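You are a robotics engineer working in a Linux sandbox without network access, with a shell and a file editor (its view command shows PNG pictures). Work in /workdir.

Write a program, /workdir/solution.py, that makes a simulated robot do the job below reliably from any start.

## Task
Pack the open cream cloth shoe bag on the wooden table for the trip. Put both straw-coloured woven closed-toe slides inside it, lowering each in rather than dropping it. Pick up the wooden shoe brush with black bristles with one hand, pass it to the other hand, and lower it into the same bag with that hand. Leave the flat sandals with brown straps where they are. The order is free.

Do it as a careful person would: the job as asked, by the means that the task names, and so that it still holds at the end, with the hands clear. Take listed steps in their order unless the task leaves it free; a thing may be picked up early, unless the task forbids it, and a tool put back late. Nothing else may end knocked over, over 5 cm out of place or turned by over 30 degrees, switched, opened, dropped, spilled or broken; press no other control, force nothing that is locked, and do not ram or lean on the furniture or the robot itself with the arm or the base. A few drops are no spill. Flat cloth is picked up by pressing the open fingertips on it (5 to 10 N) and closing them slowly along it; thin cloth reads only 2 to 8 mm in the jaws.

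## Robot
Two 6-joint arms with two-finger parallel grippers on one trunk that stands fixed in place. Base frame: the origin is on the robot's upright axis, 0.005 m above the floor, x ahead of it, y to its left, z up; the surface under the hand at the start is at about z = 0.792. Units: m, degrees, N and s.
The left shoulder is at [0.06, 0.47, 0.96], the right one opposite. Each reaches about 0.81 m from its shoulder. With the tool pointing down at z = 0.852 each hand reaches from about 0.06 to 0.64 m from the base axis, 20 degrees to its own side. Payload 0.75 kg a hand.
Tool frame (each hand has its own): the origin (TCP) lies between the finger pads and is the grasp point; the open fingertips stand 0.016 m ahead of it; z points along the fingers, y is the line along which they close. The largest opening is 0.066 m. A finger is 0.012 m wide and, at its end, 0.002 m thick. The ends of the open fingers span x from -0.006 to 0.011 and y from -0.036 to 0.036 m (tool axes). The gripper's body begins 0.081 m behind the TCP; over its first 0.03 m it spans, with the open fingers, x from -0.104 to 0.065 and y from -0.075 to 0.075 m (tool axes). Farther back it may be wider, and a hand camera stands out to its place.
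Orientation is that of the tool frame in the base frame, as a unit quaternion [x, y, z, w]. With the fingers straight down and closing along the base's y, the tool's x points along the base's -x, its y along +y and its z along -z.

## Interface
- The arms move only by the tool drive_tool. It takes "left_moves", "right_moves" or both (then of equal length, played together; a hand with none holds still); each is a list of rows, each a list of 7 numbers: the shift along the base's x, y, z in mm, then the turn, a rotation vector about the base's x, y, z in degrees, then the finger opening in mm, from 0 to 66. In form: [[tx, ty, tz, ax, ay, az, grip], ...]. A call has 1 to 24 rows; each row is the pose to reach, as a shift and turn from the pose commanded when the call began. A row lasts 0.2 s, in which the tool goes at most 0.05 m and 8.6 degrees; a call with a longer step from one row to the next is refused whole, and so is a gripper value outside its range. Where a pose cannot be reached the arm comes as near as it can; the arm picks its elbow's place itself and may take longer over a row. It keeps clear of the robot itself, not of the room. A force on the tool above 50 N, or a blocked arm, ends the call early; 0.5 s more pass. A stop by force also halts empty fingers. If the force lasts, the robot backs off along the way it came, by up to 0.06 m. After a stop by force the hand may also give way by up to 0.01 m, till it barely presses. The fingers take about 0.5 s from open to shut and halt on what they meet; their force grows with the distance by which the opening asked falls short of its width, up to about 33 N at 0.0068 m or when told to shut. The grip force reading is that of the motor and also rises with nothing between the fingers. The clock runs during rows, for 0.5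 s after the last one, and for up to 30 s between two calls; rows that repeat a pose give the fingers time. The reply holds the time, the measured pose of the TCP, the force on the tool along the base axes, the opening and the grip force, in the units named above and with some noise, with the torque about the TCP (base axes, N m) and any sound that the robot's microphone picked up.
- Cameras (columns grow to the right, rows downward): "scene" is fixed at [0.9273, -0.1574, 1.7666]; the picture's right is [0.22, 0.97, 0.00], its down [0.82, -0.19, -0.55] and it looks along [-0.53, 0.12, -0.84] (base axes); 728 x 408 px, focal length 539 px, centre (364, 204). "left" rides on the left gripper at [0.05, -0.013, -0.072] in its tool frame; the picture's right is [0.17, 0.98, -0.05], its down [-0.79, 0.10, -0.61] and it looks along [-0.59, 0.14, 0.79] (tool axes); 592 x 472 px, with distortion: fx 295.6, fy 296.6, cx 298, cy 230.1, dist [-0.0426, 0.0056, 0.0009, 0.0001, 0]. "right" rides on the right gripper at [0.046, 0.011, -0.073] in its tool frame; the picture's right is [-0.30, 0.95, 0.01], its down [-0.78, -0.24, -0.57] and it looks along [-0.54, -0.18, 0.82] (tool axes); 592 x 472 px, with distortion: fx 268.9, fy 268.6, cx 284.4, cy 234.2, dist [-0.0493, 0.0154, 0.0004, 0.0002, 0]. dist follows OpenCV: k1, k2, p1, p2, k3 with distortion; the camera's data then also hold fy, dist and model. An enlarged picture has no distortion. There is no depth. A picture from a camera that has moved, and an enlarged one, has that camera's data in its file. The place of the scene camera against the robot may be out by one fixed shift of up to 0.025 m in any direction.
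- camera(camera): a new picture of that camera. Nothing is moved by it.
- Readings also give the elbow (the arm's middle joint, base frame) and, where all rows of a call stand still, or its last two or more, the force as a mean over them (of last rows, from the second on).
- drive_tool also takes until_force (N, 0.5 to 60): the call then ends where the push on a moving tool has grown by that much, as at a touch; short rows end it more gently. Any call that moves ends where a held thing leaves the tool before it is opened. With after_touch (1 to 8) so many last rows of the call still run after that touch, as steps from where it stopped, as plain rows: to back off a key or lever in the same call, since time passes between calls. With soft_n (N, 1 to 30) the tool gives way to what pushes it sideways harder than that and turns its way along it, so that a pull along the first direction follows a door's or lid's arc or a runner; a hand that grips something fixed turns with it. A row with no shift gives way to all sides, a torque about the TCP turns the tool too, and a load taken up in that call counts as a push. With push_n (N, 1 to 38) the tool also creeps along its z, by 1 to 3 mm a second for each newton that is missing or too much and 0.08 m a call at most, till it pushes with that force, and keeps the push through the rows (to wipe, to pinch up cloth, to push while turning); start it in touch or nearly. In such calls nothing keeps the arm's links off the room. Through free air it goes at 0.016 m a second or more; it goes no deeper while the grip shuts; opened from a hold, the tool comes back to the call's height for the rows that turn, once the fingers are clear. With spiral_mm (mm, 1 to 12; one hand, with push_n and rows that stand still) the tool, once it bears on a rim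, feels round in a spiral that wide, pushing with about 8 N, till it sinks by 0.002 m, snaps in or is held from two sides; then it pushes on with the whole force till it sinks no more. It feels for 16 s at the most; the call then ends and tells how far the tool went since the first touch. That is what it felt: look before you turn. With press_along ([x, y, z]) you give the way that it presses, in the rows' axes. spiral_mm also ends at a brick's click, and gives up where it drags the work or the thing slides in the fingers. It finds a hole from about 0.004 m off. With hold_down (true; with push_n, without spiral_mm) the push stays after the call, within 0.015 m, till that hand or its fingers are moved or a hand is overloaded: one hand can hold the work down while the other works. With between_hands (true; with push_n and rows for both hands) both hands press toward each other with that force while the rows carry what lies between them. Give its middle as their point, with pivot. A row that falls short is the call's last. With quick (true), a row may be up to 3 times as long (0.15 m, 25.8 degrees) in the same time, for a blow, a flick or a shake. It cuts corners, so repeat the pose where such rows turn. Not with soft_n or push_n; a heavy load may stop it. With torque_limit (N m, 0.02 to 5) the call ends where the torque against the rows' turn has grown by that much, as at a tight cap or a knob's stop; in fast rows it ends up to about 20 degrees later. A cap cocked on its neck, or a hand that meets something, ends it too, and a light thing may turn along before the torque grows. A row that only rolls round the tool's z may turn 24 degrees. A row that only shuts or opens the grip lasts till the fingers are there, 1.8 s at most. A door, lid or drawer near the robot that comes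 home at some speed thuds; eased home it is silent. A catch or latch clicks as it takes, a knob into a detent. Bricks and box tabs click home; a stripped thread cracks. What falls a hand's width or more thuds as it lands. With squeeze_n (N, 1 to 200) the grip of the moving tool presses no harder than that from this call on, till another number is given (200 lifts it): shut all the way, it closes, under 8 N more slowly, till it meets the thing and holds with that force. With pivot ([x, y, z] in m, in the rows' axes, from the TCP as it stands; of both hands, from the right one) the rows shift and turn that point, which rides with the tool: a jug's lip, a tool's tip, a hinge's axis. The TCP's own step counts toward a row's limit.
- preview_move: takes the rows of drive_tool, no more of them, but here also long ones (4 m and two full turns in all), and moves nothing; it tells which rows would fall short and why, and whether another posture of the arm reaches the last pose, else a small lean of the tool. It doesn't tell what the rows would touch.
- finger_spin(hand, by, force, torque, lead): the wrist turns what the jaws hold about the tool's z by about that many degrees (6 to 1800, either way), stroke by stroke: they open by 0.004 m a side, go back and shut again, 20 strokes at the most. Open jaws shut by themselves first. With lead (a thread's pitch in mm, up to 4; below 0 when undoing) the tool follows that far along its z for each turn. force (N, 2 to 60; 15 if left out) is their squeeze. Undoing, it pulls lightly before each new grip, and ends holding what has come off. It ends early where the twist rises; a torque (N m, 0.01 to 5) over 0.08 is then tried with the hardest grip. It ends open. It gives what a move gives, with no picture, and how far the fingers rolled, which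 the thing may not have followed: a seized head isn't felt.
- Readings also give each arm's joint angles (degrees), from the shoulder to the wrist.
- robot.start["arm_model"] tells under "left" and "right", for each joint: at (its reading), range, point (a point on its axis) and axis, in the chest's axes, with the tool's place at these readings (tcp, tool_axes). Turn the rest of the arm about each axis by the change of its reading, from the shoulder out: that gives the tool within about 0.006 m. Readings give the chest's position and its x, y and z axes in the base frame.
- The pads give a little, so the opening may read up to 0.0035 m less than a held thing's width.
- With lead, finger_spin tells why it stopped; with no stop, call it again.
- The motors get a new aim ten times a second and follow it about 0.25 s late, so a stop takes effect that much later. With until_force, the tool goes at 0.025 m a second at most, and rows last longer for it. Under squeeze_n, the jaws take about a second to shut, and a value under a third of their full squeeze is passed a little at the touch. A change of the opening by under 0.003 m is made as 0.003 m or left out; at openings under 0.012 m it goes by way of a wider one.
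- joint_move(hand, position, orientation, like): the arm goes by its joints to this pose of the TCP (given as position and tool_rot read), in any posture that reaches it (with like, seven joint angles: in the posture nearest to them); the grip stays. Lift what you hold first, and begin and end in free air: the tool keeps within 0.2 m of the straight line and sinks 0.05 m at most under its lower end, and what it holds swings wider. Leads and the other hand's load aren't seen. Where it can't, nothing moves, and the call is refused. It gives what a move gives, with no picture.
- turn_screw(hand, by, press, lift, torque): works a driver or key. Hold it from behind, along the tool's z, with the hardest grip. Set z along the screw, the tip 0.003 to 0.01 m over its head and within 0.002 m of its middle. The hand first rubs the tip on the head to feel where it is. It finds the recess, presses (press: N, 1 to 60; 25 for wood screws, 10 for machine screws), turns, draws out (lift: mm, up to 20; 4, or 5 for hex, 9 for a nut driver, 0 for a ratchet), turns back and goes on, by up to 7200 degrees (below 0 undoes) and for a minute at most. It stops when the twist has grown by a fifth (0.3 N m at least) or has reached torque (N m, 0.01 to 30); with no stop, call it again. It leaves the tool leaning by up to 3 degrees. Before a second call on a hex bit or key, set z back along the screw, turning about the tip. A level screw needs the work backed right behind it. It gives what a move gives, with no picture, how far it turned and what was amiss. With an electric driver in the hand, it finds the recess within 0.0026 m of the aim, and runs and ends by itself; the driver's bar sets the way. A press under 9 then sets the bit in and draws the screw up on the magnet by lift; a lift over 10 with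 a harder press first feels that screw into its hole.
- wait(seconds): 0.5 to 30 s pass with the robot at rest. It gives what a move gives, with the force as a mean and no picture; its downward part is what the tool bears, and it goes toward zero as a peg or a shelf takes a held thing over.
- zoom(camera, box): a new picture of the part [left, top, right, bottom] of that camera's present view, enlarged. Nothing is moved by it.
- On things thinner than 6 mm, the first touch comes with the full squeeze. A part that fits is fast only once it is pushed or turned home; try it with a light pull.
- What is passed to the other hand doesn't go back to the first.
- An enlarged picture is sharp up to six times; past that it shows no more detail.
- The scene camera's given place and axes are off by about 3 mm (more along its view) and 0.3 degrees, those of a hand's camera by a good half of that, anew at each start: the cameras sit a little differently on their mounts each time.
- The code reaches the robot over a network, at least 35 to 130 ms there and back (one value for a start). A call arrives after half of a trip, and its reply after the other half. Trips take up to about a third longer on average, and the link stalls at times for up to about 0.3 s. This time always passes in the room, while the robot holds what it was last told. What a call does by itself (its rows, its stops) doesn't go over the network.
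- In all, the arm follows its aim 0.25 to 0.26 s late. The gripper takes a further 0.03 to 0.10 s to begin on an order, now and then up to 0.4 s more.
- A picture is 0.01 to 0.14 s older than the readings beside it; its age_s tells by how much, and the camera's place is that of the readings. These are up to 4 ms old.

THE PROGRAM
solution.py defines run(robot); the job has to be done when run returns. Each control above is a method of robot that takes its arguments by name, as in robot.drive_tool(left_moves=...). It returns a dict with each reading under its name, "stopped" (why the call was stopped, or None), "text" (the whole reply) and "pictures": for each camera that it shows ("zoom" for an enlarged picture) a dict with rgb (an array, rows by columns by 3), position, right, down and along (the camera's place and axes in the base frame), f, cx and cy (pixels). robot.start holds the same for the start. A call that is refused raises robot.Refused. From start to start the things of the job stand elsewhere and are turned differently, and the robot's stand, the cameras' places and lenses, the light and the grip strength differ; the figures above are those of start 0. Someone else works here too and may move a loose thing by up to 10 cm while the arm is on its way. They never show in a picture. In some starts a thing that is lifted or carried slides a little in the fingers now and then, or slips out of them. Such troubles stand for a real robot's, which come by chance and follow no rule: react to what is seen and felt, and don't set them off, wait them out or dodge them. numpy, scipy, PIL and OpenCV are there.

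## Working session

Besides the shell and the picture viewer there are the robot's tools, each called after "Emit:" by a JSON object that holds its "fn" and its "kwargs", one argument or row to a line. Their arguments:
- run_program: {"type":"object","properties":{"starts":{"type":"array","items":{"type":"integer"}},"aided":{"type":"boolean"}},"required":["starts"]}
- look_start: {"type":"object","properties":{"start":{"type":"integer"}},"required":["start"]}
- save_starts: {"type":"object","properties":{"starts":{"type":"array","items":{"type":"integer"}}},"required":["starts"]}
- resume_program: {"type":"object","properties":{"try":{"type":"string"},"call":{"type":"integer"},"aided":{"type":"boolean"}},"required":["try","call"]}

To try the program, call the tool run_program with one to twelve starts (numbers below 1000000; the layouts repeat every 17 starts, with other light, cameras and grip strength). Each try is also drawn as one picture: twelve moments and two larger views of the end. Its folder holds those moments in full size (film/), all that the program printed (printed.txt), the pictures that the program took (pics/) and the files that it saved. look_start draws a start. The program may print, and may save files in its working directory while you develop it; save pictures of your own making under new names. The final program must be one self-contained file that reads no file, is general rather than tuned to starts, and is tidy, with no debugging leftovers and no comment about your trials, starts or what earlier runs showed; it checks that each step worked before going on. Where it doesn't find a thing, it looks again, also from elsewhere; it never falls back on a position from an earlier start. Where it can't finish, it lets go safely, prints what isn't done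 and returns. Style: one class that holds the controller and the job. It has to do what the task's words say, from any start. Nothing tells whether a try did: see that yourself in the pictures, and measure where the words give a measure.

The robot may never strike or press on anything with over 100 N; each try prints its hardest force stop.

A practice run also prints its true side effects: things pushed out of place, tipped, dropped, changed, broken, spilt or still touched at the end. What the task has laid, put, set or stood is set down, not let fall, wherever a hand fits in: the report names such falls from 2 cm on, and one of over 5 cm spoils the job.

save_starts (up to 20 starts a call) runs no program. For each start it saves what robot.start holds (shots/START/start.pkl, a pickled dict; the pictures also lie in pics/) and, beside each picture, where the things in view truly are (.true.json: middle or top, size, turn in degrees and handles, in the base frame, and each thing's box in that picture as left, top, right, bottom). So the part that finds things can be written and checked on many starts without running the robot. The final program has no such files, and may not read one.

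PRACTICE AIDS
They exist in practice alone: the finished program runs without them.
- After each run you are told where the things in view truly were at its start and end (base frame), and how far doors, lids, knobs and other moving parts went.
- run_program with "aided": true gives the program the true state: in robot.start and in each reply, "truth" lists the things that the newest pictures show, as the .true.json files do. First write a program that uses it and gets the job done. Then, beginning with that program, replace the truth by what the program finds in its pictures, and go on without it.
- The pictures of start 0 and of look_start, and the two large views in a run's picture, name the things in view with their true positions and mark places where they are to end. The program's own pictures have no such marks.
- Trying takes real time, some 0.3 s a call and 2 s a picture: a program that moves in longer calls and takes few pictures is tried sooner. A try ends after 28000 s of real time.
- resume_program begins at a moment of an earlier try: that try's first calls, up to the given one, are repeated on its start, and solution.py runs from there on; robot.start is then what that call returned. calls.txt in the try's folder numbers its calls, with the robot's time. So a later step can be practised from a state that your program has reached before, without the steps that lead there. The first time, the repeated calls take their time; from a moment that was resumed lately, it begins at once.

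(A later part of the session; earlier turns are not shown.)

```bash
cd /workdir; ls; ls runs | tail -20; wc -l src/*; cat src/a_head.py; cat dev/build.sh
```

```text
dev
pics
runs
shots
solution.py
src
start0
015_start1
015_start14
016_start1
016_start8
016_start9
017_start10
017_start11
017_start12
017_start13
017_start15
017_start16
017_start2
017_start3
017_start4
017_start5
017_start6
017_start7
018_start15
019_start15
020_start1
   56 src/a_head.py
  194 src/b_views.py
  195 src/c_fit.py
   55 src/c_grasp.py
  468 src/d_job.py
  968 total
"""Pack both woven slides and the shoe brush into the cloth shoe bag.

The table's wood grain ties the hands' pictures to the scene picture, which gives the table's height and the
joints' errors. Outline models of the things are then fitted to the pictures. A slide is pinched by a side
wall and lowered in heel first; the brush goes from the left hand to the right and is laid across the heels.
Lengths are in metres and angles in degrees.
"""
from itertools import product
from types import SimpleNamespace

import cv2
import numpy as np
from scipy.interpolate import PchipInterpolator
from scipy.ndimage import gaussian_filter, map_coordinates
from scipy.optimize import least_squares
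from scipy.spatial.transform import Rotation

UP = np.array([0.0, 0.0, 1.0])
DOWN = Rotation.from_quat([0, 1, 0, 0])
CORNER, FAR_CORNER = np.array([0.05, -0.9]), np.array([1.0, 0.75])  # the part of the table that is mapped
GRAIN_CELL, CELL = 0.0015, 0.005
SHOULDER = {"left": np.array([0.06, 0.47, 0.96]), "right": np.array([0.06, -0.47, 0.96])}
ARM_LENGTH, HAND_LENGTH, ROLL_RANGE = 0.606, 0.2, 172
EASY_REACH, FULL_REACH = 0.555, 0.585  # from the shoulder to the wrist
JOINT_DOUBT = np.array([0.8, 0.5, 0, 0.7, 2.5, 1.5, 2.5])  # how far each joint's reading may be off
FRICTION = np.array([0.3, 1.05, 0.55])  # by so much the waist, the shoulder and the elbow trail their aim

# Stands of a hand: x, distance from the middle, height over the table, turn toward the middle, camera's nod.
ASIDE = (0.26, 0.42, 0.33, 11, 0)
LOOKOUTS = [[(0.22, 0.24, 0.32, 11, 0), (0.38, 0.2, 0.32, 11, 0)], [(0.3, 0.08, 0.3, 11, 0), (0.36, 0.42, 0.33, 0, 20)]]
POSTURES = [(0.3, 0.2, 0.3, -60, 25), (0.3, 0.05, 0.2, 90, 0), (0.45, 0.12, 0.29, 168, 33)]

CARRY_HEIGHT = 0.2
LEAST_GAP = {"slide": 0.003, "brush": 0.025}
NEAR, FAR = 1, -1  # the bag's two lanes
ON_TABLE = (0.02, 0.02, 0, 8, 0, 0, 0, 0, 0)  # how far a thing's state may be off
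IN_HAND = (0.01, 0.01, 0.01, 5, 10, 5, 0, 0, 0)

# Outlines as cross-sections of a unit model: place along it, middle, half width, bottom, top, squareness.
SLIDE = [[-0.50, -0.01, 0.07, 0.19, 0.23, 10], [-0.48, -0.01, 0.21, 0.18, 0.25, 10],
         [-0.44, -0.01, 0.30, 0.18, 0.26, 10], [-0.38, -0.01, 0.36, 0.17, 0.29, 10],
         [-0.25, 0.00, 0.37, 0.18, 0.52, 10], [-0.12, 0.02, 0.37, 0.14, 0.75, 6],
         [-0.02, 0.03, 0.42, 0.09, 0.89, 3.4], [0.10, 0.01, 0.50, 0.08, 0.76, 3.4],
         [0.22, -0.01, 0.50, 0.09, 0.59, 2.9], [0.33, -0.03, 0.39, 0.11, 0.48, 2.7],
         [0.42, -0.06, 0.25, 0.13, 0.41, 2.7], [0.48, -0.07, 0.12, 0.14, 0.32, 2.7],
         [0.50, -0.07, 0.05, 0.13, 0.22, 2.7]]
BRUSH = [[-0.50, 0, 0.36, 0.67, 0.87, 5], [-0.48, 0, 0.47, 0.66, 0.97, 5], [-0.42, 0, 0.5, 0.67, 1, 5],
         [-0.14, 0, 0.5, 0.67, 1, 5], [0.14, 0, 0.5, 0.67, 1, 5],
         [0.42, 0, 0.5, 0.67, 1, 5], [0.48, 0, 0.47, 0.66, 0.97, 5], [0.50, 0, 0.36, 0.67, 0.87, 5]]
BLOCK = [[x, 0, 0.96 * half, 0.05, top, 8] for x, _, half, _, top, _ in BRUSH]  # the brush on its side or back
BAG = [[-0.50, -0.04, 0.50, 0.08, 1.00, 3], [-0.42, -0.03, 0.55, 0.06, 1.02, 3], [-0.15, -0.02, 0.55, 0, 1.02, 3.5],
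       [0.15, -0.01, 0.54, 0, 1.12, 5], [0.42, 0, 0.51, 0.07, 1.22, 9], [0.52, -0.02, 0.47, 0.15, 1.25, 10],
       [0.58, 0, 0.49, 0.65, 1.10, 10], [0.72, 0.01, 0.53, 0.19, 0.38, 10], [0.88, 0, 0.55, 0, 0.02, 10],
       [1.08, 0, 0.55, 0, 0.02, 10], [1.27, 0, 0.50, 0, 0.02, 10]]


# build.sh [debug|film]
cd /workdir; cat src/*.py > solution.py; cp solution.py dev/sol.py
if [ -n "$1" ]; then cat dev/debug.py >> solution.py; [ "$1" = film ] && echo "FILM=True" >> solution.py || echo "FILM=False" >> solution.py; fi
```

```bash
cd /workdir; cat src/d_job.py
```

```text
# ---------------------------------------------------------------- the controller and the job

class ShoePacker:
    """Poses are pairs of a position and a rotation. A step that fails raises RuntimeError and is tried again."""

    def __init__(self, robot):
        self.robot, self.now = robot, robot.start
        self.opening = {hand: 66 for hand in SHOULDER}
        self.offsets = {hand: np.zeros(7) for hand in SHOULDER}  # the joints' true angles against their readings
        self.lead = {hand: np.zeros(3) for hand in SHOULDER}
        self.reach = FULL_REACH
        self.table = min(self.now[hand + "_position"][2] for hand in SHOULDER) - 0.3  # until it is measured
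        self.scene = self.bag = self.room = None
        self.wood, self.held, self.models = {}, {}, []
        self.brush_hand = "left"

    # ------------------------------------------------------------ moving

    def reading(self, hand):
        return np.array(self.now[hand + "_position"]), Rotation.from_quat(self.now[hand + "_tool_rot"])

    def jacobian(self, hand):
        return jacobian(self.robot.start["arm_model"][hand], self.now[hand + "_joint angles"])

    def error_at(self, hand, position):
        """The tool's true turn and shift against its readings, were the arm swung toward that position."""
        swing = heading(position - SHOULDER[hand]) - heading(self.reading(hand)[0] - SHOULDER[hand])
        return turn("z", swing).apply((self.jacobian(hand) @ self.offsets[hand]).reshape(2, 3))

    def pose(self, hand):
        position, rotation = self.reading(hand)
        twist, shift = self.error_at(hand, position)
        return position + shift, spin(twist) * rotation

    def as_read(self, hand, position, rotation):
        twist, shift = self.error_at(hand, position)
        return position - shift, spin(-twist) * rotation

    def leant(self, hand, position, rotation, axis=None, pivot=None):
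        """The pose leant outward just so far that the arm reaches it, and the angle of that lean."""
        outward = np.cross(position - SHOULDER[hand], UP)
        axis = outward / np.linalg.norm(outward) if axis is None else axis * np.copysign(1, axis @ outward)
        pivot = position if pivot is None else pivot
        for lean in range(56):
            pose = turned(position, rotation, axis * lean, pivot)
            if np.linalg.norm(wrist(hand, *pose)) < self.reach:
                break
        return *pose, lean

    def drive(self, hand, rows):
        """Play the rows and make sure that what was held still is. Tells whether they ran to their end."""
        self.now = self.robot.drive_tool(**{hand + "_moves": [[*map(float, row), self.opening[hand]] for row in rows]})
        if self.now["stopped"]:
            self.lead[hand] = np.zeros(3)
        for holder, thing in list(self.held.items()):
            if self.now[holder + "_finger_gap"] < LEAST_GAP[thing.name]:
                del self.held[holder]
                raise RuntimeError(f"the {thing.name} is not in the {holder} hand")
        return not self.now["stopped"]

    def grip(self, hand, opening):
        self.opening[hand] = min(opening, 66)
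        self.drive(hand, np.zeros((3, 6)))

    def path(self, hand, position, rotation, pace):
        """Poses, as they will be read, on the straight way to a true pose, rolling as the wrist's range allows."""
        position, rotation = self.as_read(hand, *self.leant(hand, position, rotation)[:2])
        start, attitude = self.reading(hand)
        swing = Rotation.align_vectors([rotation.apply(UP)], [attitude.apply(UP)])[0]
        roll = ((swing * attitude).inv() * rotation).as_rotvec(degrees=True)[2]
        first, last = wrist_roll(hand, start, attitude), wrist_roll(hand, position, rotation)
        if abs(first + wrap(last - first)) < ROLL_RANGE + 15:
            last = first + wrap(last - first)
        waist = heading(wrist(hand, position, rotation)) - heading(wrist(hand, start, attitude))
        roll += 360 * round((last - first - waist - roll) / 360) + np.clip(last, -ROLL_RANGE, ROLL_RANGE) - last
        swing = swing.as_rotvec(degrees=True)
        count = max(np.linalg.norm(position - start) / 0.022, np.hypot(roll, np.linalg.norm(swing)) / 4.7) / pace
        shares = (1 - np.cos(np.linspace(0, np.pi, max(int(count) + 2, 5)))) / 2
        return [(start + share * (position - start), spin(share * swing) * attitude * turn("z", share * roll))
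                for share in shares]

    def travel(self, hand, path):
        """Follow a path. The joints' aims run ahead by as much as their friction holds them back."""
        first, aims = self.lead[hand], path[:1]
        for pose, change in zip(path[1:], np.diff([arm_angles(hand, *pose) for pose in path], axis=0)):
            change = np.clip(5 * change, -0.7 * FRICTION, 0.7 * FRICTION)
            self.lead[hand] = np.clip(self.lead[hand] + change, -FRICTION, FRICTION)
            aims.append(with_lead(hand, pose, self.lead[hand] - first))
        return all(self.drive(hand, [row_between(aims[i], aim) for aim in aims[i + 1:i + 25]])
                   for i in range(0, len(aims) - 1, 24))

    def move(self, hand, position, rotation=None, pace=1.0):
        """Go to a true pose. A stretched arm's friction reads as a force; stopped so, it goes on slower and bent more."""
        rotation = self.pose(hand)[1] if rotation is None else rotation
        for _ in range(5):
            if self.travel(hand, self.path(hand, position, rotation, pace)):
                return
            if np.linalg.norm(wrist(hand, *self.reading(hand))) < EASY_REACH:
                break
            self.reach, pace = max(self.reach - 0.01, EASY_REACH), min(pace, 0.3)
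        raise RuntimeError(f"the {hand} arm {self.now['stopped']}")

    def rise(self, hand, height=CARRY_HEIGHT):
        position = self.pose(hand)[0]
        if position[2] < self.table + height - 0.02:
            self.move(hand, np.r_[position[:2], self.table + height], pace=0.6)

    def stand(self, hand, x, y, height, yaw, nod):
        """Take an empty hand to one of its stands."""
        side = np.sign(SHOULDER[hand][1])
        position = np.array([x, side * y, self.table + height])
        if np.linalg.norm(self.pose(hand)[0] - position) > 0.03 or self.opening[hand] < 66:
            self.rise(hand)
            self.opening[hand] = 66
            self.move(hand, position, turn("ZY", [-side * yaw, nod]) * DOWN)

    def park(self, hand):
        """Take an empty hand aside, gaining height over the table's middle first."""
        if self.pose(hand)[0][2] < self.table + 0.26:
            self.stand(hand, *LOOKOUTS[0][0])
        self.stand(hand, *ASIDE)

    # ------------------------------------------------------------ seeing

    def picture(self, camera):
        picture = self.robot.camera(camera=camera)["pictures"][camera]
        if camera == "scene":
            return make_view(camera, picture)
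        position, rotation = self.reading(camera)
        view = make_view(camera, picture, position)
        view.jacobian = self.jacobian(camera)
        hide_fingers(view, position, rotation, self.now[camera + "_finger_gap"])
        return view

    def look(self, camera):
        view = self.picture(camera)
        correct(view, self.scene.error if camera == "scene" else view.jacobian @ self.offsets[camera])
        grade_colours(view, self.table, self.wood[camera])
        return view

    def tour(self, stands, take):
        """A view by each hand from each of the stands, and last one by the scene camera."""
        views = []
        for hand in SHOULDER:
            for stand in stands:
                self.stand(hand, *stand)
                views.append(take(hand))
            self.park(hand)
        return views + [take("scene")]

    def measure_table(self):
        """Find the table's height and colour, the joints' errors and the scene camera's true pose."""
        *views, scene = every = self.tour(LOOKOUTS[0] + POSTURES + LOOKOUTS[1], self.picture)
        for camera in (*SHOULDER, "scene"):
            samples = [table_samples(view, self.table, 0.5) for view in every if view.camera == camera]
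            self.wood[camera] = np.median(np.concatenate(samples), 0)
        for view in every:
            grade_colours(view, self.table, self.wood[view.camera])
        scene.bare = (scene.gold < 0.2) & (scene.light > -1)  # the grain shows in glare too
        scene.grain, tied = grain(scene, self.table), {}
        for i, view in list(enumerate(views)) * 2:
            if i not in tied and register(view, scene, self.table, (4, 0.04), 0.07) and len(view.ties[0]) > 45:
                scene.grain += grain(view, self.table)
                tied[i] = view
        tied, table = list(tied.values()), self.table
        for _ in range(3):
            if len({view.camera for view in tied}) < 2:
                raise RuntimeError("the table's grain is not seen by both hands")
            table, offsets = calibrate(tied, scene, table)
            for view in views:
                correct(view, view.jacobian @ offsets[view.camera])
            tied = [view for view in views if register(view, scene, table, (1.2, 0.006), 0.025)]
        self.scene, self.table, self.offsets = scene, table, offsets
        self.models = [make_thing(name, profile, look, np.multiply(size, table / 0.8), table)
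                       for name, profile, look, size in (("bag", BAG, cream, (0.3, 0.21, 0.1)),
                                                         ("slide", SLIDE, straw, (0.27, 0.092, 0.064)),
                                                         ("brush", BRUSH, straw, (0.149, 0.045, 0.042)),
                                                         ("brush", BLOCK, bristly, (0.149, 0.045, 0.042)))]

    def search(self, name, count=1):
        """So many things of that kind outside the bag, looked for from further stands until they are found."""
        views = []
        for stands in (*LOOKOUTS, POSTURES):
            views += self.tour(stands, self.look)
            found = [thing for model in self.models if model.name == name for thing in find(model, views)
                     if name == "bag" or not self.inside(thing)]
            if len(found) >= count:
                break
        if not found:
            raise RuntimeError(f"no {name} is seen on the table")
        return found[:count], views

    def follow(self, thing, views, doubt, limit=np.inf):
        """The thing as the views show it, provided that it has not moved by more than the limit."""
        seen = fit(thing, views, doubt, looks=[own_colours(view, thing) for view in views])
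        if seen.score < 0.5 or np.linalg.norm(seen.state[:3] - thing.state[:3]) > limit:
            raise RuntimeError(f"the {thing.name} is no longer where it was")
        return seen

    def watch(self, point):
        """The left hand's view of a point, from the side."""
        position = np.r_[0.28, max(point[1] + 0.36, 0), self.table + 0.32]
        self.move("left", position, turn("ZY", [heading(point - position), -40]) * DOWN)
        return self.look("left")

    def free_spot(self):
        """The roomiest place on the table that both hands reach."""
        spots = np.array(list(product(np.arange(0.26, 0.41, 0.01), np.arange(-0.06, 0.07, 0.02), [self.table])))
        room = np.min([lookup(self.room, spots + [0, y, 0]) for y in np.linspace(-0.1, 0.1, 5)], 0)
        return spots[np.argmax(np.minimum(room, 0.1) - 0.1 * np.abs(spots[:, 1]) - 0.02 * spots[:, 0])]

    # ------------------------------------------------------------ taking, carrying and setting down

    def grasp_pose(self, hand, thing, grasp):
        return self.leant(hand, placed(thing.state, grasp[0]), frame(thing.state) * grasp[1])

    def strain(self, hand, thing, grasp):
        """By how many degrees the arm falls short of a grasp."""
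        position, rotation, lean = self.grasp_pose(hand, thing, grasp)
        roll = abs(wrist_roll(hand, *self.as_read(hand, position, rotation)))
        return lean + max(0, roll - ROLL_RANGE) + roll / 180

    def note_hold(self, hand, thing):
        position, rotation = self.pose(hand)
        back = frame(thing.state).inv()
        thing.hold = back.apply(position - thing.state[:3]), back * rotation
        self.held[hand] = thing

    def carried(self, hand):
        """The held thing where the hand has it now."""
        thing, (position, rotation) = self.held[hand], self.pose(hand)
        rotation = rotation * thing.hold[1].inv()
        thing.state = np.r_[position - rotation.apply(thing.hold[0]), rotation.as_euler("ZYX", degrees=True),
                            thing.state[6:]]
        return thing

    def close_on(self, hand, thing, grasp):
        """Go the last bit in short steps, which takes out the joints' lag, and shut the fingers."""
        position, rotation, _ = self.grasp_pose(hand, thing, grasp)
        for back in (0.035, 0.01, 0):
            self.move(hand, position - back * rotation.apply(UP), rotation, pace=0.4)
        if np.linalg.norm(self.pose(hand)[0] - position) > 0.008:
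            raise RuntimeError(f"the {hand} hand does not get to the {thing.name}")
        self.note_hold(hand, moved(thing, [], thing.state[3]))
        point, attitude = self.held[hand].hold
        square = Rotation.align_vectors([grasp[1].apply([0, 1, 0])], [attitude.apply([0, 1, 0])])[0]
        self.held[hand].hold = point, square * attitude
        self.grip(hand, 0)

    def pick(self, hand, thing, grasp):
        """Take a thing off the table, looking at it all the way down."""
        self.stand(hand, *LOOKOUTS[0][0])
        for offset, limit in (([0.05, 0, -0.13], np.inf), ([0.02, 0, -0.05], 0.012), ([0, 0, -0.025], 0.012)):
            position, rotation, _ = self.grasp_pose(hand, thing, grasp)
            self.move(hand, position + rotation.apply(offset) + 0.03 * UP, rotation)
            thing = self.follow(thing, [self.look(hand)], ON_TABLE, limit)
        self.opening[hand] = 42 if thing.name == "slide" else 66
        self.close_on(hand, thing, grasp)
        self.rise(hand)

    def carry(self, hand, place, rotation, point=(0, 0, 0), pace=0.7):
        """Bring a point of the held thing's underside to a place; leant for the arm's reach, it goes no lower."""
        thing = self.held[hand]
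        position = place + rotation.apply(thing.hold[0] - np.multiply(point, thing.state[6:]))
        axis = rotation.apply([1, 0, 0]) if thing.name == "slide" else None
        position, attitude, _ = self.leant(hand, position, rotation * thing.hold[1], axis, place)
        corners = (np.array(list(product((-0.5, 0.5), (-0.42, 0.42), [0]))) - point) * thing.state[6:]
        dip = (attitude * thing.hold[1].inv()).apply(corners)[:, 2].min()
        self.move(hand, position - dip * UP, attitude, pace)

    def withdraw(self, hand):
        """Open the fingers a little and draw them back."""
        self.grip(hand, 1000 * self.now[hand + "_finger_gap"] + 20)
        position, rotation = self.pose(hand)
        self.move(hand, position - 0.06 * rotation.apply(UP) + 0.03 * UP, pace=0.4)

    def let_go(self, hand):
        del self.held[hand]
        self.withdraw(hand)
        self.park(hand)

    def laid_out(self, thing):
        """The thing where both hands reach it: a slide's toe and the brush's first end point to the left."""
        return moved(thing, self.free_spot(), 90 if thing.name == "slide" else -90)

    def lay_on_table(self, hand):
        spot, yaw = np.split(self.laid_out(self.held[hand]).state[:4], [3])
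        self.rise(hand)
        self.move(hand, spot + CARRY_HEIGHT * UP + SHOULDER[hand] * [0, 0.2, 0], pace=0.7)
        for height, pace in ((0.14, 0.7), (0.03, 0.6), (-0.002, 0.3)):
            self.carry(hand, spot + height * UP, turn("z", yaw[0]), pace=pace)
        self.let_go(hand)

    def bring_within_reach(self, thing, hands):
        if thing.name == "slide":
            grasps = [wall_grasp(side, pitch) for side in (1, -1) for pitch in (0, 15, -15)]
        else:
            grasps = [((0, 0, 0.75), turn("y", pitch) * DOWN) for pitch in (0, 20, -20)]
        grasps += [(point, rotation * turn("z", 180)) for point, rotation in grasps]
        hand, grasp = min(product(hands, grasps), key=lambda way: sum(
            self.strain(way[0], where, way[1]) for where in (thing, self.laid_out(thing))))
        self.pick(hand, thing, grasp)
        self.lay_on_table(hand)

    # ------------------------------------------------------------ the bag

    def in_bag(self, points):
        """Points in the bag's axes, as shares of its size."""
        return frame(self.bag.state).inv().apply(np.reshape(points, (-1, 3)) - self.bag.state[:3]) / self.bag.state[6:]

    def inside(self, thing):
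        return (np.abs(self.in_bag(placed(thing.state, thing.mesh))) < [0.56, 0.58, 1.15]).all(1).mean() > 0.9

    def near_side(self):
        return np.sign(self.in_bag(SHOULDER["right"])[0, 1])

    def bag_point(self, shares):
        """From the middle of the bag's floor: toward its flap, toward the robot and up, as shares of its size."""
        return placed(self.bag.state, np.multiply(shares, [1, self.near_side(), 1]))

    def look_into_bag(self):
        self.move("right", self.bag.state[:3] + [-0.12, -0.02, 0.29], turn("ZY", [168, 35]) * DOWN)
        view = self.look("right")
        self.park("right")
        return view

    def find_bag(self):
        (self.bag,), views = self.search("bag")
        self.bag = fit(self.bag, views + [self.look_into_bag()], np.r_[ON_TABLE[:6], 0.01 * self.bag.state[6:]])

    def gold_in_bag(self, view, along, across, height, share):
        """That percentile of the golden hue over a patch of the bag."""
        patch = list(product(np.linspace(*along, 25), np.linspace(*across, 15), [height]))
        return percentiles([view], lambda view: view.gold, self.bag_point(patch), share)

    def slide_packed(self, lane):
        view = self.look_into_bag()
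        seen = fit(self.bag, [view, self.look("scene")], ON_TABLE)
        if seen.score < 0.3 or np.linalg.norm(seen.state[:3] - self.bag.state[:3]) > 0.02:
            self.find_bag()
            view = self.look_into_bag()
        cloth = self.gold_in_bag(view, (0.45, 0.6), (-0.3, 0.3), 0.9, 50)
        return self.gold_in_bag(view, (-0.1, 0.2), (0.15 * lane, 0.3 * lane), 0.3, 70) > cloth + 0.13

    def brush_packed(self):
        """Once the brush has changed hands, its dark bristles must show in the bag."""
        if self.brush_hand == "left":
            return False
        return self.gold_in_bag(self.look_into_bag(), (-0.45, 0.1), (-0.35, 0.3), 0.4, 4) < -0.03

    # ------------------------------------------------------------ the job

    def take_slide(self, count):
        """The right hand takes the handiest slide by the wall that will lie away from the robot in the bag."""
        grasps = [wall_grasp(-self.near_side(), pitch) for pitch in (12, 6, 18, 0)]
        for _ in range(2):
            slides, views = self.search("slide", count)
            strain, slide, grasp = min(((self.strain("right", slide, grasp) + i, slide, grasp)
                                        for slide in slides for i, grasp in enumerate(grasps)), key=lambda way: way[0])
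            self.room = clearance(views, self.table, slide)
            if strain < 16:
                return self.pick("right", slide, grasp)
            self.bring_within_reach(slide, SHOULDER)
        raise RuntimeError("the slide is out of the right hand's reach")

    def inspect_slide(self):
        """See how the slide hangs in the right hand."""
        slide = self.carried("right")
        views = [self.watch(slide.state[:3]), self.look("scene")]
        seen = self.follow(fit(slide, views, IN_HAND, [0.035, 0.02]), views, IN_HAND)
        self.note_hold("right", seen)
        if np.hypot(*wrap(seen.state[3:5] - slide.state[3:5])) > 14:
            raise RuntimeError("the slide has turned in the fingers")

    def pack_slide(self, lane):
        """Heel first down the middle of the opening, then level and sideways into the lane."""
        self.take_slide(2 if lane == NEAR else 1)
        front, level = self.bag_point([0, 1.15, 0]), frame(self.bag.state)
        self.move("right", front + CARRY_HEIGHT * UP, pace=0.7)
        self.carry("right", front + 0.16 * UP, level)
        self.inspect_slide()
        end = -0.5 * self.held["right"].state[6] / self.bag.state[6] - 0.015
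        entry, lower = (0, 0.05) if lane == NEAR else (-0.14, -0.21)
        for heel, slant, pace in (((-0.2, entry, 1.5), 18, 0.7), ((-0.23, entry, 0.65), 25, 0.5),
                                  ((end + 0.02, entry, 0.35), 22, 0.4), ((end, lower, 0.22), 10, 0.4),
                                  ((end, 0.23 * lane, 0), 0, 0.3)):
            self.carry("right", self.bag_point(heel), level * turn("y", -slant), (-0.5, 0, 0), pace)
        self.let_go("right")

    def take_brush(self, hand):
        """Take the brush by one end, from the side where there is room for the hand."""
        grasp = end_grasp(-1 if hand == "left" else 1)
        for _ in range(2):
            (brush,), views = self.search("brush")
            self.room = clearance(views, self.table, brush)
            ways = [moved(brush, [], brush.state[3] % 180 - about) for about in (180, 0)]
            for brush in ways:
                position, rotation, _ = self.grasp_pose(hand, brush, grasp)
                body = position - np.outer([0.08, 0.14, 0.2], rotation.apply(UP))
                outward = (position - SHOULDER[hand])[:2] @ rotation.apply(UP)[:2] > 0
                if outward and self.strain(hand, brush, grasp) < 12 and lookup(self.room, body).min() > 0.06:
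                    return self.pick(hand, brush, grasp)
            self.bring_within_reach(ways[0], [hand])
        raise RuntimeError("there is no room to take the brush")

    def pass_brush(self):
        """The left hand holds the brush out over the table, and lets go once the right one has the other end."""
        spot = self.free_spot()
        for height in (0.16, 0.05):
            self.carry("left", spot + height * UP, turn("z", -90))
        self.stand("right", *LOOKOUTS[0][0])
        for back in (0.2, 0.09):
            position, rotation, _ = self.grasp_pose("right", self.carried("left"), end_grasp(1))
            self.move("right", position - back * rotation.apply(UP), rotation)
        brush = self.follow(self.carried("left"), [self.look("left"), self.look("right")], IN_HAND)
        self.note_hold("left", brush)
        self.close_on("right", brush, end_grasp(1))
        self.brush_hand = "right"
        self.let_go("left")

    def pack_brush(self):
        self.take_brush(self.brush_hand)
        if self.brush_hand == "left":
            self.pass_brush()
        self.rise("right")
        across = frame(self.bag.state) * turn("z", 90 * self.near_side())
        for along, height, pace in ((-0.15, 1.6, 0.7), (-0.18, 0.7, 0.5), (-0.23, 0.33, 0.3)):
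            self.carry("right", self.bag_point([along, -0.07, height]), across, pace=pace)
        self.let_go("right")

    def clear_hands(self):
        """Set down whatever is held and take both hands aside."""
        if len(self.held) == 2:
            self.let_go("right" if self.brush_hand == "left" else "left")
        for hand in sorted(SHOULDER, key=lambda hand: hand in self.held):
            if hand in self.held:
                self.lay_on_table(hand)
            elif self.pose(hand)[0][2] < self.table + 0.12:
                self.withdraw(hand)
            self.park(hand)

    def persist(self, label, step, done, *arguments):
        """Take a step until its result is seen. Tells whether it is."""
        for tries_left in range(5, -1, -1):
            try:
                self.clear_hands()
                if done(*arguments):
                    return True
                if tries_left:
                    step(*arguments)
            except (RuntimeError, self.robot.Refused) as trouble:
                print(f"While {label}: {trouble}")
        print(f"Not done: {label}")
        return False

    def run(self):
        if (self.persist("measuring the table", self.measure_table, lambda: self.models)
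                and self.persist("finding the bag", self.find_bag, lambda: self.bag)):
            self.persist("packing the first slide", self.pack_slide, self.slide_packed, NEAR)
            self.persist("packing the second slide", self.pack_slide, self.slide_packed, FAR)
            self.persist("packing the brush", self.pack_brush, self.brush_packed)
        else:
            print("Not done: packing the slides and the brush")
        self.persist("clearing the hands", self.clear_hands, lambda: not self.held)


def run(robot):
    ShoePacker(robot).run()
```

```bash
cd /workdir; cat src/b_views.py src/c_fit.py src/c_grasp.py
```

```text
# ---------------------------------------------------------------- geometry and cameras

def turn(axis, angle):
    return Rotation.from_euler(axis, angle, degrees=True)


def spin(vector):
    return Rotation.from_rotvec(vector, degrees=True)


def wrap(angle):
    return (angle + 180) % 360 - 180


def heading(vector):
    return np.degrees(np.arctan2(vector[1], vector[0]))


def plane(z, cell=CELL):
    """The points of the map's grid at height z."""
    x, y = np.meshgrid(*(np.arange(a, b, cell) for a, b in zip(CORNER, FAR_CORNER)), indexing="ij")
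    return np.stack([x, y, np.full_like(x, z)], -1)


def make_view(camera, picture, tcp=None):
    """A picture with its camera. Errors of the camera's pose turn about the TCP, if it rides on a hand."""
    eye = np.array(picture["position"], float)
    axes = Rotation.from_matrix([picture["right"], picture["down"], picture["along"]]).as_matrix()
    lens = np.array([[picture["f"], 0, picture["cx"]], [0, picture.get("fy", picture["f"]), picture["cy"]], [0, 0, 1]])
    return SimpleNamespace(
        camera=camera, rgb=picture["rgb"], lens=lens, dist=np.array(picture.get("dist", np.zeros(5)), float),
        eye=eye, axes=axes, given=(eye, axes), pivot=eye if tcp is None else tcp, error=np.zeros(6),
        clear=np.ones(picture["rgb"].shape[:2], np.uint8))


def correct(view, error):
    """Move the camera off its given pose by a rotation vector and a shift."""
    rotation = spin(error[:3]).as_matrix()
    view.error = np.array(error)
    view.eye = view.pivot + rotation @ (view.given[0] - view.pivot) + error[3:]
    view.axes = view.given[1] @ rotation.T


def project(view, points):
    local = (points - view.eye) @ view.axes.T
    flat = local[..., :2] / np.maximum(local[..., 2:], 1e-3)
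    radius = np.minimum((flat ** 2).sum(-1, keepdims=True), 3)
    return flat * (1 + view.dist[0] * radius + view.dist[1] * radius ** 2) * np.diag(view.lens)[:2] + view.lens[:2, 2]


def sight(view, points):
    """Lines of sight to the points, in the camera's axes."""
    return (points - view.eye) @ view.axes.T


def land(view, lines, z):
    """Where lines of sight meet the height z."""
    rays = lines @ view.axes
    return view.eye + rays * (z - view.eye[2]) / rays[..., 2:]


def read(view, image, pixels):
    """The image's values at the pixels; NaN outside the picture and behind the fingers."""
    at = [pixels[..., 1], pixels[..., 0]]
    return np.where(map_coordinates(view.clear, at, order=0), map_coordinates(image, at, np.float32, order=1), np.nan)


def fill_hull(mask, pixels, value=1):
    cv2.fillConvexPoly(mask, cv2.convexHull(np.round(pixels).reshape(-1, 2).astype(np.int32)), value)


def hide_fingers(view, tcp, rotation, gap):
    tip = np.array([[x, y, 0.016] for x in (-0.006, 0.011) for y in (0, 0.003)])
    root = np.array([[x, y, -0.075] for x in (-0.02, 0.021) for y in (0, 0.045)])
    finger = np.linspace(tip, root, 8).reshape(-1, 3) + [0, gap / 2, 0]
    for side in (-1, 1):
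        fill_hull(view.clear, project(view, tcp + rotation.apply(finger * [1, side, 1])), 0)
    view.clear = cv2.erode(view.clear, np.ones((13, 13), np.uint8))


def colour_logs(view):
    """Lightness, red over green and green over blue, as logarithms."""
    logs = np.log(cv2.GaussianBlur(view.rgb.astype(np.float32), None, 1.0) + 8)
    return logs[..., 1], logs[..., 0] - logs[..., 1], logs[..., 1] - logs[..., 2]


def table_samples(view, z, ahead):
    """The colours that the view shows on the table, up to so far ahead of the robot."""
    points = plane(z, 0.01)
    pixels = project(view, points[(points[..., 0] > 0.22) & (points[..., 0] < ahead) & (abs(points[..., 1]) < 0.7)])
    samples = np.array([read(view, layer, pixels) for layer in colour_logs(view)]).T
    return samples[samples[:, 0] > np.log(35)]


def grade_colours(view, z, wood):
    """Give the view its colour maps, counted from the table's colour in that camera and at this exposure."""
    samples = table_samples(view, z, 0.85)
    samples = samples[(np.abs(samples[:, 1:] - wood[1:]) < 0.07).all(1)]
    view.wood = np.r_[np.median(samples[:, 0]) if len(samples) > 30 else wood[0], wood[1:]]
    view.light, view.red, view.yellow = (a - np.float32(b) for a, b in zip(colour_logs(view), view.wood))
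    view.gold = view.yellow + 0.3 * view.light
    view.bare = ((view.gold < 0.13) & (view.gold > -0.3) & (np.abs(view.red + 0.13 * view.light) < 0.09)
                 & (view.light > -1.0) & (view.light < 0.45))


# ---------------------------------------------------------------- calibration on the wood grain

def grain(view, z):
    """The table's grain as seen from above, evened out in contrast, and where it shows."""
    pixels = project(view, plane(z, GRAIN_CELL)).astype(np.float32)
    grey = cv2.cvtColor(view.rgb, cv2.COLOR_RGB2GRAY).astype(np.float32)
    grey = cv2.GaussianBlur(grey, None, view.lens[0, 0] * GRAIN_CELL / max(view.eye[2] - z, 0.05) / 3)
    logs = np.log(cv2.remap(grey, pixels, None, cv2.INTER_LINEAR) + 10)
    detail = cv2.GaussianBlur(logs, None, 0.9) - cv2.GaussianBlur(logs, None, 3.5)
    shows = cv2.remap(cv2.medianBlur(view.bare * view.clear, 7), pixels, None, cv2.INTER_NEAREST)
    shows = cv2.erode(shows * (np.abs(detail) < 0.1), np.ones((7, 7), np.uint8)).astype(np.float32)
    detail *= shows
    contrast = np.sqrt(cv2.GaussianBlur(detail ** 2, None, 8) / (cv2.GaussianBlur(shows, None, 8) + 1e-3))
    return np.array([detail / (contrast + 0.003), shows])


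def match_grain(view, scene, z, search):
    """Pairs of lines of sight, of the view and of the scene camera, to the same spots of grain."""
    half, span = 20, int(search / GRAIN_CELL)
    pattern, shows = grain(view, z)
    reference = np.pad(scene.grain[0] / np.maximum(scene.grain[1], 1) ** 0.8, half + span)
    pattern = np.pad(pattern, half)
    cover = cv2.blur(shows, (2 * half + 1,) * 2, borderType=cv2.BORDER_CONSTANT)
    step = max(6, int(np.sqrt((cover > 0.55).sum() / 250)))
    pairs = []
    for i, j in np.argwhere(cover[::step, ::step] > 0.55) * step:
        patch = pattern[i:i + 2 * half + 1, j:j + 2 * half + 1]
        window = reference[i:i + 2 * (half + span) + 1, j:j + 2 * (half + span) + 1]
        score = cv2.matchTemplate(window, patch, cv2.TM_CCORR) / ((patch ** 2).sum() + 50)
        a, b = np.unravel_index(score.argmax(), score.shape)
        if score[a, b] > 0.25 and 0 < min(a, b) and max(a, b) < 2 * span:
            peak = np.array([score[a - 1:a + 2, b], score[a, b - 1:b + 2]])
            fine = (peak[:, 0] - peak[:, 2]) / (2 * (peak[:, 0] + peak[:, 2] - 2 * peak[:, 1]) - 1e-9)
            pairs.append([[i, j], fine + [i + a - span, j + b - span]])
    pairs = np.reshape(pairs, (-1, 2, 2))
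    if len(pairs) >= 8:
        agree = cv2.findHomography(pairs[:, 0], pairs[:, 1], cv2.RANSAC, min(2.5, 1 + span / 20))[1]
        pairs = pairs[agree.ravel() > 0]
    spots = np.concatenate([pairs * GRAIN_CELL + CORNER, np.full((len(pairs), 2, 1), z)], -1)
    return sight(view, spots[:, 0]), sight(scene, spots[:, 1])


def mismatch(view, scene, z):
    """How far the view and the scene camera disagree on their common spots, in millimetres, outliers damped."""
    gaps = (land(view, view.ties[0], z) - land(scene, view.ties[1], z))[:, :2].ravel() * 1000
    return gaps / (1 + gaps ** 2) ** 0.3 / 2


def register(view, scene, z, doubt, search):
    """Correct a hand's view by the grain, given the doubt in its turn and place. Tells whether that worked."""
    expected, doubt = view.error, np.repeat(doubt, 3)

    def residuals(x):
        correct(view, expected + x * doubt)
        return np.r_[mismatch(view, scene, z), x]

    x = np.zeros(6)
    for reach in (search, 0.009):
        view.ties = match_grain(view, scene, z, reach)
        if len(view.ties[0]) < 12:
            break
        x = least_squares(residuals, x, max_nfev=30).x
        correct(view, expected + x * doubt)
    worked = len(view.ties[0]) >= 30 and np.abs(x).max() < 3.5 and np.abs(mismatch(view, scene, z)).mean() < 0.35
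    if not worked:
        correct(view, expected)
    return worked


def calibrate(views, scene, z):
    """Settle the scene camera and the registered views together. Returns the table's height and the joints' errors."""
    doubt = np.repeat([[0.25, 0.02]] + [[0.2, 0.0015]] * len(views), 3, axis=1)

    def apply(x):
        offsets = dict(zip(SHOULDER, x[1:15].reshape(2, 7) * JOINT_DOUBT))
        errors = [np.zeros(6)] + [view.jacobian @ offsets[view.camera] for view in views]
        for view, error in zip([scene] + views, errors + x[15:].reshape(-1, 6) * doubt):
            correct(view, error)
        return z + x[0] / 100, offsets

    def residuals(x):
        height = apply(x)[0]
        return np.concatenate([x[1:]] + [mismatch(view, scene, height) for view in views])

    table, offsets = apply(least_squares(residuals, np.zeros(15 + doubt.size), max_nfev=25).x)
    scene.grain = sum(grain(view, table) for view in [scene] + views)
    return table, offsets


# ---------------------------------------------------------------- outline models and their fit

def loft(profile):
    """A unit model as rings of points, from its cross-sections."""
    profile = np.array(profile)
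    x = np.interp(np.linspace(0, len(profile) - 1, 49), range(len(profile)), profile[:, 0])
    middle, half, low, high, square = PchipInterpolator(profile[:, 0], profile[:, 1:])(x).T[..., None]
    y, z = np.cos(np.linspace(0, np.pi, 21)), np.abs(np.sin(np.linspace(0, np.pi, 21)))
    radius = (np.abs(y) ** square + z ** square) ** (-1 / square)
    y, z = y * radius, z * radius
    return np.stack(np.broadcast_arrays(x[:, None], middle + half * y, low + (high - low) * z), -1)


def make_thing(name, profile, look, size, z):
    """A thing's state is its foot's middle (3), its yaw, pitch and roll (3) and its length, width and height (3)."""
    return SimpleNamespace(name=name, mesh=loft(profile), look=look, state=np.r_[0, 0, z, 0, 0, 0, size], score=0.0)


def moved(thing, place, yaw, mirror=1):
    state = np.r_[place, thing.state[len(place):3], yaw, thing.state[4:]]
    return SimpleNamespace(**{**vars(thing), "state": state, "mesh": thing.mesh * [1, mirror, 1]})


def frame(state):
    return turn("ZYX", state[3:6])


def placed(state, points):
    """Points of a unit model in the base frame."""
    return (np.asarray(points) * state[6:]) @ frame(state).as_matrix().T + state[:3]


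def silhouette(view, thing):
    mask = np.zeros_like(view.clear)
    pixels = project(view, placed(thing.state, thing.mesh))
    for i in range(len(pixels) - 1):
        fill_hull(mask, pixels[i:i + 2])
    return mask, pixels


def find_edges(view, thing, look, search):
    """For model points on the thing's outline: the outward direction, the edge found along it, and its strength."""
    mask, pixels = silhouette(view, thing)
    points, pixels = thing.mesh.reshape(-1, 3), pixels.reshape(-1, 2)
    soft = cv2.GaussianBlur(mask.astype(np.float32), None, 2)
    depth = np.nan_to_num(read(view, soft, pixels), nan=1)
    order = np.argsort(depth)[:np.count_nonzero(depth < 0.72)]
    order = order[np.unique(pixels[order] // 4, axis=0, return_index=True)[1]]
    points, pixels = points[order], pixels[order]
    outward = -np.stack([read(view, slope, pixels) for slope in np.gradient(soft)[::-1]], -1)
    outward /= np.linalg.norm(outward, axis=1, keepdims=True) + 1e-9
    span = search * view.lens[0, 0] / np.maximum(sight(view, placed(thing.state, points))[:, 2:], 0.05)
    steps = np.linspace(-1, 1, 33)
    line = pixels[:, None] + (np.maximum(span, 4) * steps)[..., None] * outward[:, None]
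    stride = np.clip(span / 8, 1, 2.5)[..., None] * outward[:, None]
    drop = sum(read(view, look, line - k * stride) - read(view, look, line + k * stride) for k in (0.7, 1.5, 3)) / 3
    seen = np.isfinite(drop[:, 10:-10]).all(1)
    best = (np.nan_to_num(drop) * (1 - 0.5 * steps ** 2)).argmax(1)
    rows = np.arange(len(best))
    return points[seen], outward[seen], line[rows, best][seen], np.nan_to_num(drop[rows, best])[seen]


def edge_gaps(view, state, edges):
    """How far the outline lies outside the edges found, in metres."""
    points, outward, found, _ = edges
    points = placed(state, points)
    return ((project(view, points) - found) * outward).sum(1) * sight(view, points)[:, 2] / view.lens[0, 0]


def fit(thing, views, doubt, searches=(0.025, 0.015, 0.008, 0.005), looks=None):
    """The thing moved onto its edges in the views. Its score is the share of its outline that lies on an edge."""
    doubt, first = np.array(doubt, float), thing.state
    thing = SimpleNamespace(**vars(thing))
    looks, x = looks or [thing.look(view) for view in views], np.zeros(len(doubt))
    for search in searches:
        edges = [find_edges(view, thing, image, search) for view, image in zip(views, looks)]
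        weight = np.clip(np.concatenate([e[3] for e in edges]) / 0.06 - 0.5, 0, 1)

        def gaps(x):
            return np.concatenate([edge_gaps(v, first + x * doubt, e) for v, e in zip(views, edges)]) * 4 / search

        def residuals(x):
            apart = gaps(x)
            return np.r_[weight * apart / (1 + apart ** 2) ** 0.33, x]

        x = least_squares(residuals, x, max_nfev=12).x
        thing.state = first + x * doubt
    thing.score = (weight * (np.abs(gaps(x)) < 2)).sum() / max(len(weight), 25)
    return thing


def straw(view):
    return np.clip(view.gold + 0.1 * np.clip(view.light, -1, 1), -0.15, 0.45)


def bristly(view):
    return np.clip(np.maximum(view.yellow, -1.3 * view.red - 0.5 * np.maximum(view.light, -0.15)), 0, 0.3)


def cream(view):
    return np.clip(0.3 * view.light - view.red, 0, 0.45)


def own_colours(view, thing):
    """The thing's usual look, helped by the colours that are commoner within its outline than round it."""
    within = silhouette(view, thing)[0]
    around = cv2.dilate(within, np.ones((61, 61), np.uint8)) - within
    bins = np.clip(np.stack([6 * view.light, 40 * view.red, 30 * view.yellow]) + 16, 0, 31).astype(int)
    shares = []
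    for mask in (within * view.clear > 0, around * view.clear > 0):
        counts = np.histogramdd(bins[:, mask].T, 32, [(0, 32)] * 3)[0]
        shares.append(gaussian_filter(counts / max(mask.sum(), 1), 0.7))
    return 0.24 * (shares[0] / (sum(shares) + 1e-5))[tuple(bins)] + 0.5 * thing.look(view)


def fuse(layers):
    """The mean of the layers that know a value; zero where none does."""
    return np.nansum(layers, 0) / np.maximum(np.isfinite(layers).sum(0), 1)


def footprint(thing, corner, shape):
    mask = np.zeros(shape, np.uint8)
    fill_hull(mask, (placed(thing.state, thing.mesh)[..., 1::-1] - corner[::-1]) / CELL)
    return mask


def propose(model, views, level, count):
    """Copies of the model where the views' edges, laid over each other from above, best follow its footprint."""
    points = plane(model.state[2] + level * model.state[8])
    slopes = np.array([np.gradient(read(view, model.look(view), project(view, points))) for view in views])
    slopes = fuse(slopes / np.sqrt((slopes ** 2).sum(1, keepdims=True) + 0.05 ** 2))
    half = int(np.linalg.norm(model.mesh * model.state[6:], axis=-1).max() / CELL) + 5
    yaws, scores = np.arange(0, 360, 4), []
    for yaw in yaws:
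        inside = footprint(moved(model, [0, 0], yaw), np.full(2, -half * CELL), (2 * half + 1,) * 2)
        rim = np.array(np.gradient(cv2.GaussianBlur(inside.astype(float), None, 1)))
        rim /= np.hypot(*rim).sum()
        scores.append(sum(cv2.filter2D(a, -1, b, borderType=cv2.BORDER_CONSTANT) for a, b in zip(slopes, rim)))
    best, things = np.max(scores, 0), []
    while len(things) < count and best.max() > 0.03:
        i, j = np.unravel_index(best.argmax(), best.shape)
        things.append(moved(model, CORNER + CELL * np.array([i, j]), yaws[np.argmax([s[i, j] for s in scores])]))
        cv2.circle(best, (int(j), int(i)), int(0.3 * model.state[6] / CELL), 0, -1)
    return things


def percentiles(views, look, points, shares):
    values = np.concatenate([read(view, look(view), project(view, points)).ravel() for view in views])
    return np.nanpercentile(np.r_[values, 0], shares)


def merit(thing, views):
    """The fit's score, less for a pale colour, for straps across a slide and for a brush without dark bristles."""
    if thing.name == "bag":
        return thing.score
    top = placed(thing.state, thing.mesh[25:40, 5:16])
    if thing.name == "slide":
        pale = 0.18 - percentiles(views, straw, top, 60)
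        straps = np.ptp(percentiles(views, lambda view: view.red + 0.13 * view.light, top, [50, 95])) - 0.12
        return thing.score - 2 * max(pale, 0) - 3 * max(straps, 0)
    body = placed(thing.state, [thing.mesh * [0.95, 0.9, share] for share in (0.2, 0.9)])
    bristles, wood = percentiles(views, straw, body, [8, 92])
    return thing.score - 3 * max(0.18 - wood, 0) - 3 * max(bristles + 0.08, 0)


def find(model, views):
    """The things like the model that stand on the table, best first."""
    doubt = np.r_[0.03, 0.03, 0, 10, 0, 0, 0.015 * model.state[6:]]
    ways = list(product((0, 180), (1, -1))) if model.name == "slide" else [(0, 1)]
    fits, found = [], []
    for guess in propose(model, views, {"bag": 0.05, "slide": 0.35, "brush": 0.9}[model.name], 10):
        if model.name == "bag":
            guess = fit(guess, views, doubt, [0.04])
        best = max((fit(moved(guess, [], guess.state[3] + about, mirror), views, doubt) for about, mirror in ways),
                   key=lambda thing: thing.score)
        best.score = merit(best, views)
        fits.append(best)
    for thing in sorted(fits, key=lambda thing: -thing.score):
        apart = all(np.linalg.norm(thing.state[:2] - other.state[:2]) > 0.06 for other in found)
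        if apart and thing.score > (0.45 if model.name == "bag" else 0.6):
            found.append(thing)
    return found


def clearance(views, z, without):
    """For each point of the map, how far the table is seen to be bare all round it, leaving out one thing."""
    bare = fuse([read(view, view.bare.astype(np.float32), project(view, plane(z))) for view in views]) > 0.2
    own = cv2.dilate(footprint(without, CORNER, bare.shape), np.ones((13, 13), np.uint8))
    return cv2.distanceTransform(cv2.medianBlur(bare | own, 5), cv2.DIST_L2, 5) * CELL


def lookup(table_map, points):
    return map_coordinates(table_map, np.moveaxis((points[..., :2] - CORNER) / CELL, -1, 0), order=1)


# ---------------------------------------------------------------- the arms and their grasps

def jacobian(arm, angles):
    """The tool's turn and shift for one degree of each joint."""
    points, axes = np.array([*arm["point"], arm["tcp"]]), np.array(arm["axis"])
    for i, angle in enumerate(np.subtract(angles, arm["at"])):
        rotation = spin(angle * axes[i])
        points[i:], axes[i:] = points[i] + rotation.apply(points[i:] - points[i]), rotation.apply(axes[i:])
    return np.c_[axes, np.radians(np.cross(axes, points[-1] - points[:-1]))].T


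def wrist(hand, position, rotation):
    """The wrist's place for a tool pose, counted from the shoulder."""
    return position - SHOULDER[hand] - HAND_LENGTH * rotation.apply(UP)


def arm_angles(hand, position, rotation):
    """The waist's heading, the upper arm's rise and the forearm's rise against the upper arm, for a tool pose."""
    arm = wrist(hand, position, rotation)
    length = np.linalg.norm(arm)
    bend = np.degrees(np.arccos(min(length / ARM_LENGTH, 1)))
    return np.array([heading(arm), np.degrees(np.arcsin(arm[2] / length)) + bend, -2 * bend])


def wrist_roll(hand, position, rotation):
    waist, upper, lower = arm_angles(hand, position, rotation)
    return (turn("ZY", [waist, 90 - upper - lower]).inv() * rotation).as_euler("ZYZ", degrees=True)[2]


def turned(position, rotation, vector, centre):
    return centre + spin(vector).apply(position - centre), spin(vector) * rotation


def row_between(start, end):
    return np.r_[1000 * (end[0] - start[0]), (end[1] * start[1].inv()).as_rotvec(degrees=True)]


def with_lead(hand, pose, lead):
    """The tool pose after the waist, the shoulder and the elbow have turned a little further."""
    waist, upper, _ = arm_angles(hand, *pose)
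    hinge = turn("z", waist).apply([0, -1, 0])
    elbow = SHOULDER[hand] + turn("ZY", [waist, -upper]).apply([ARM_LENGTH / 2, 0, 0])
    return turned(*turned(*pose, lead[2] * hinge, elbow), lead[1] * hinge + lead[0] * UP, SHOULDER[hand])


def wall_grasp(side, pitch):
    """A slide's side wall between the fingers: the point on the unit model and the tool's rotation against it."""
    return (-0.08, 0.33 * side, 0.56), turn("ZXY", [5 * side, 9 * side, -pitch]) * DOWN


def end_grasp(end):
    """One end of the brush's back between the fingers, which slant so that a second hand fits at the other end."""
    return (0.29 * end, 0, 0.75), turn("ZY", [90 + 90 * end, -40]) * DOWN
```

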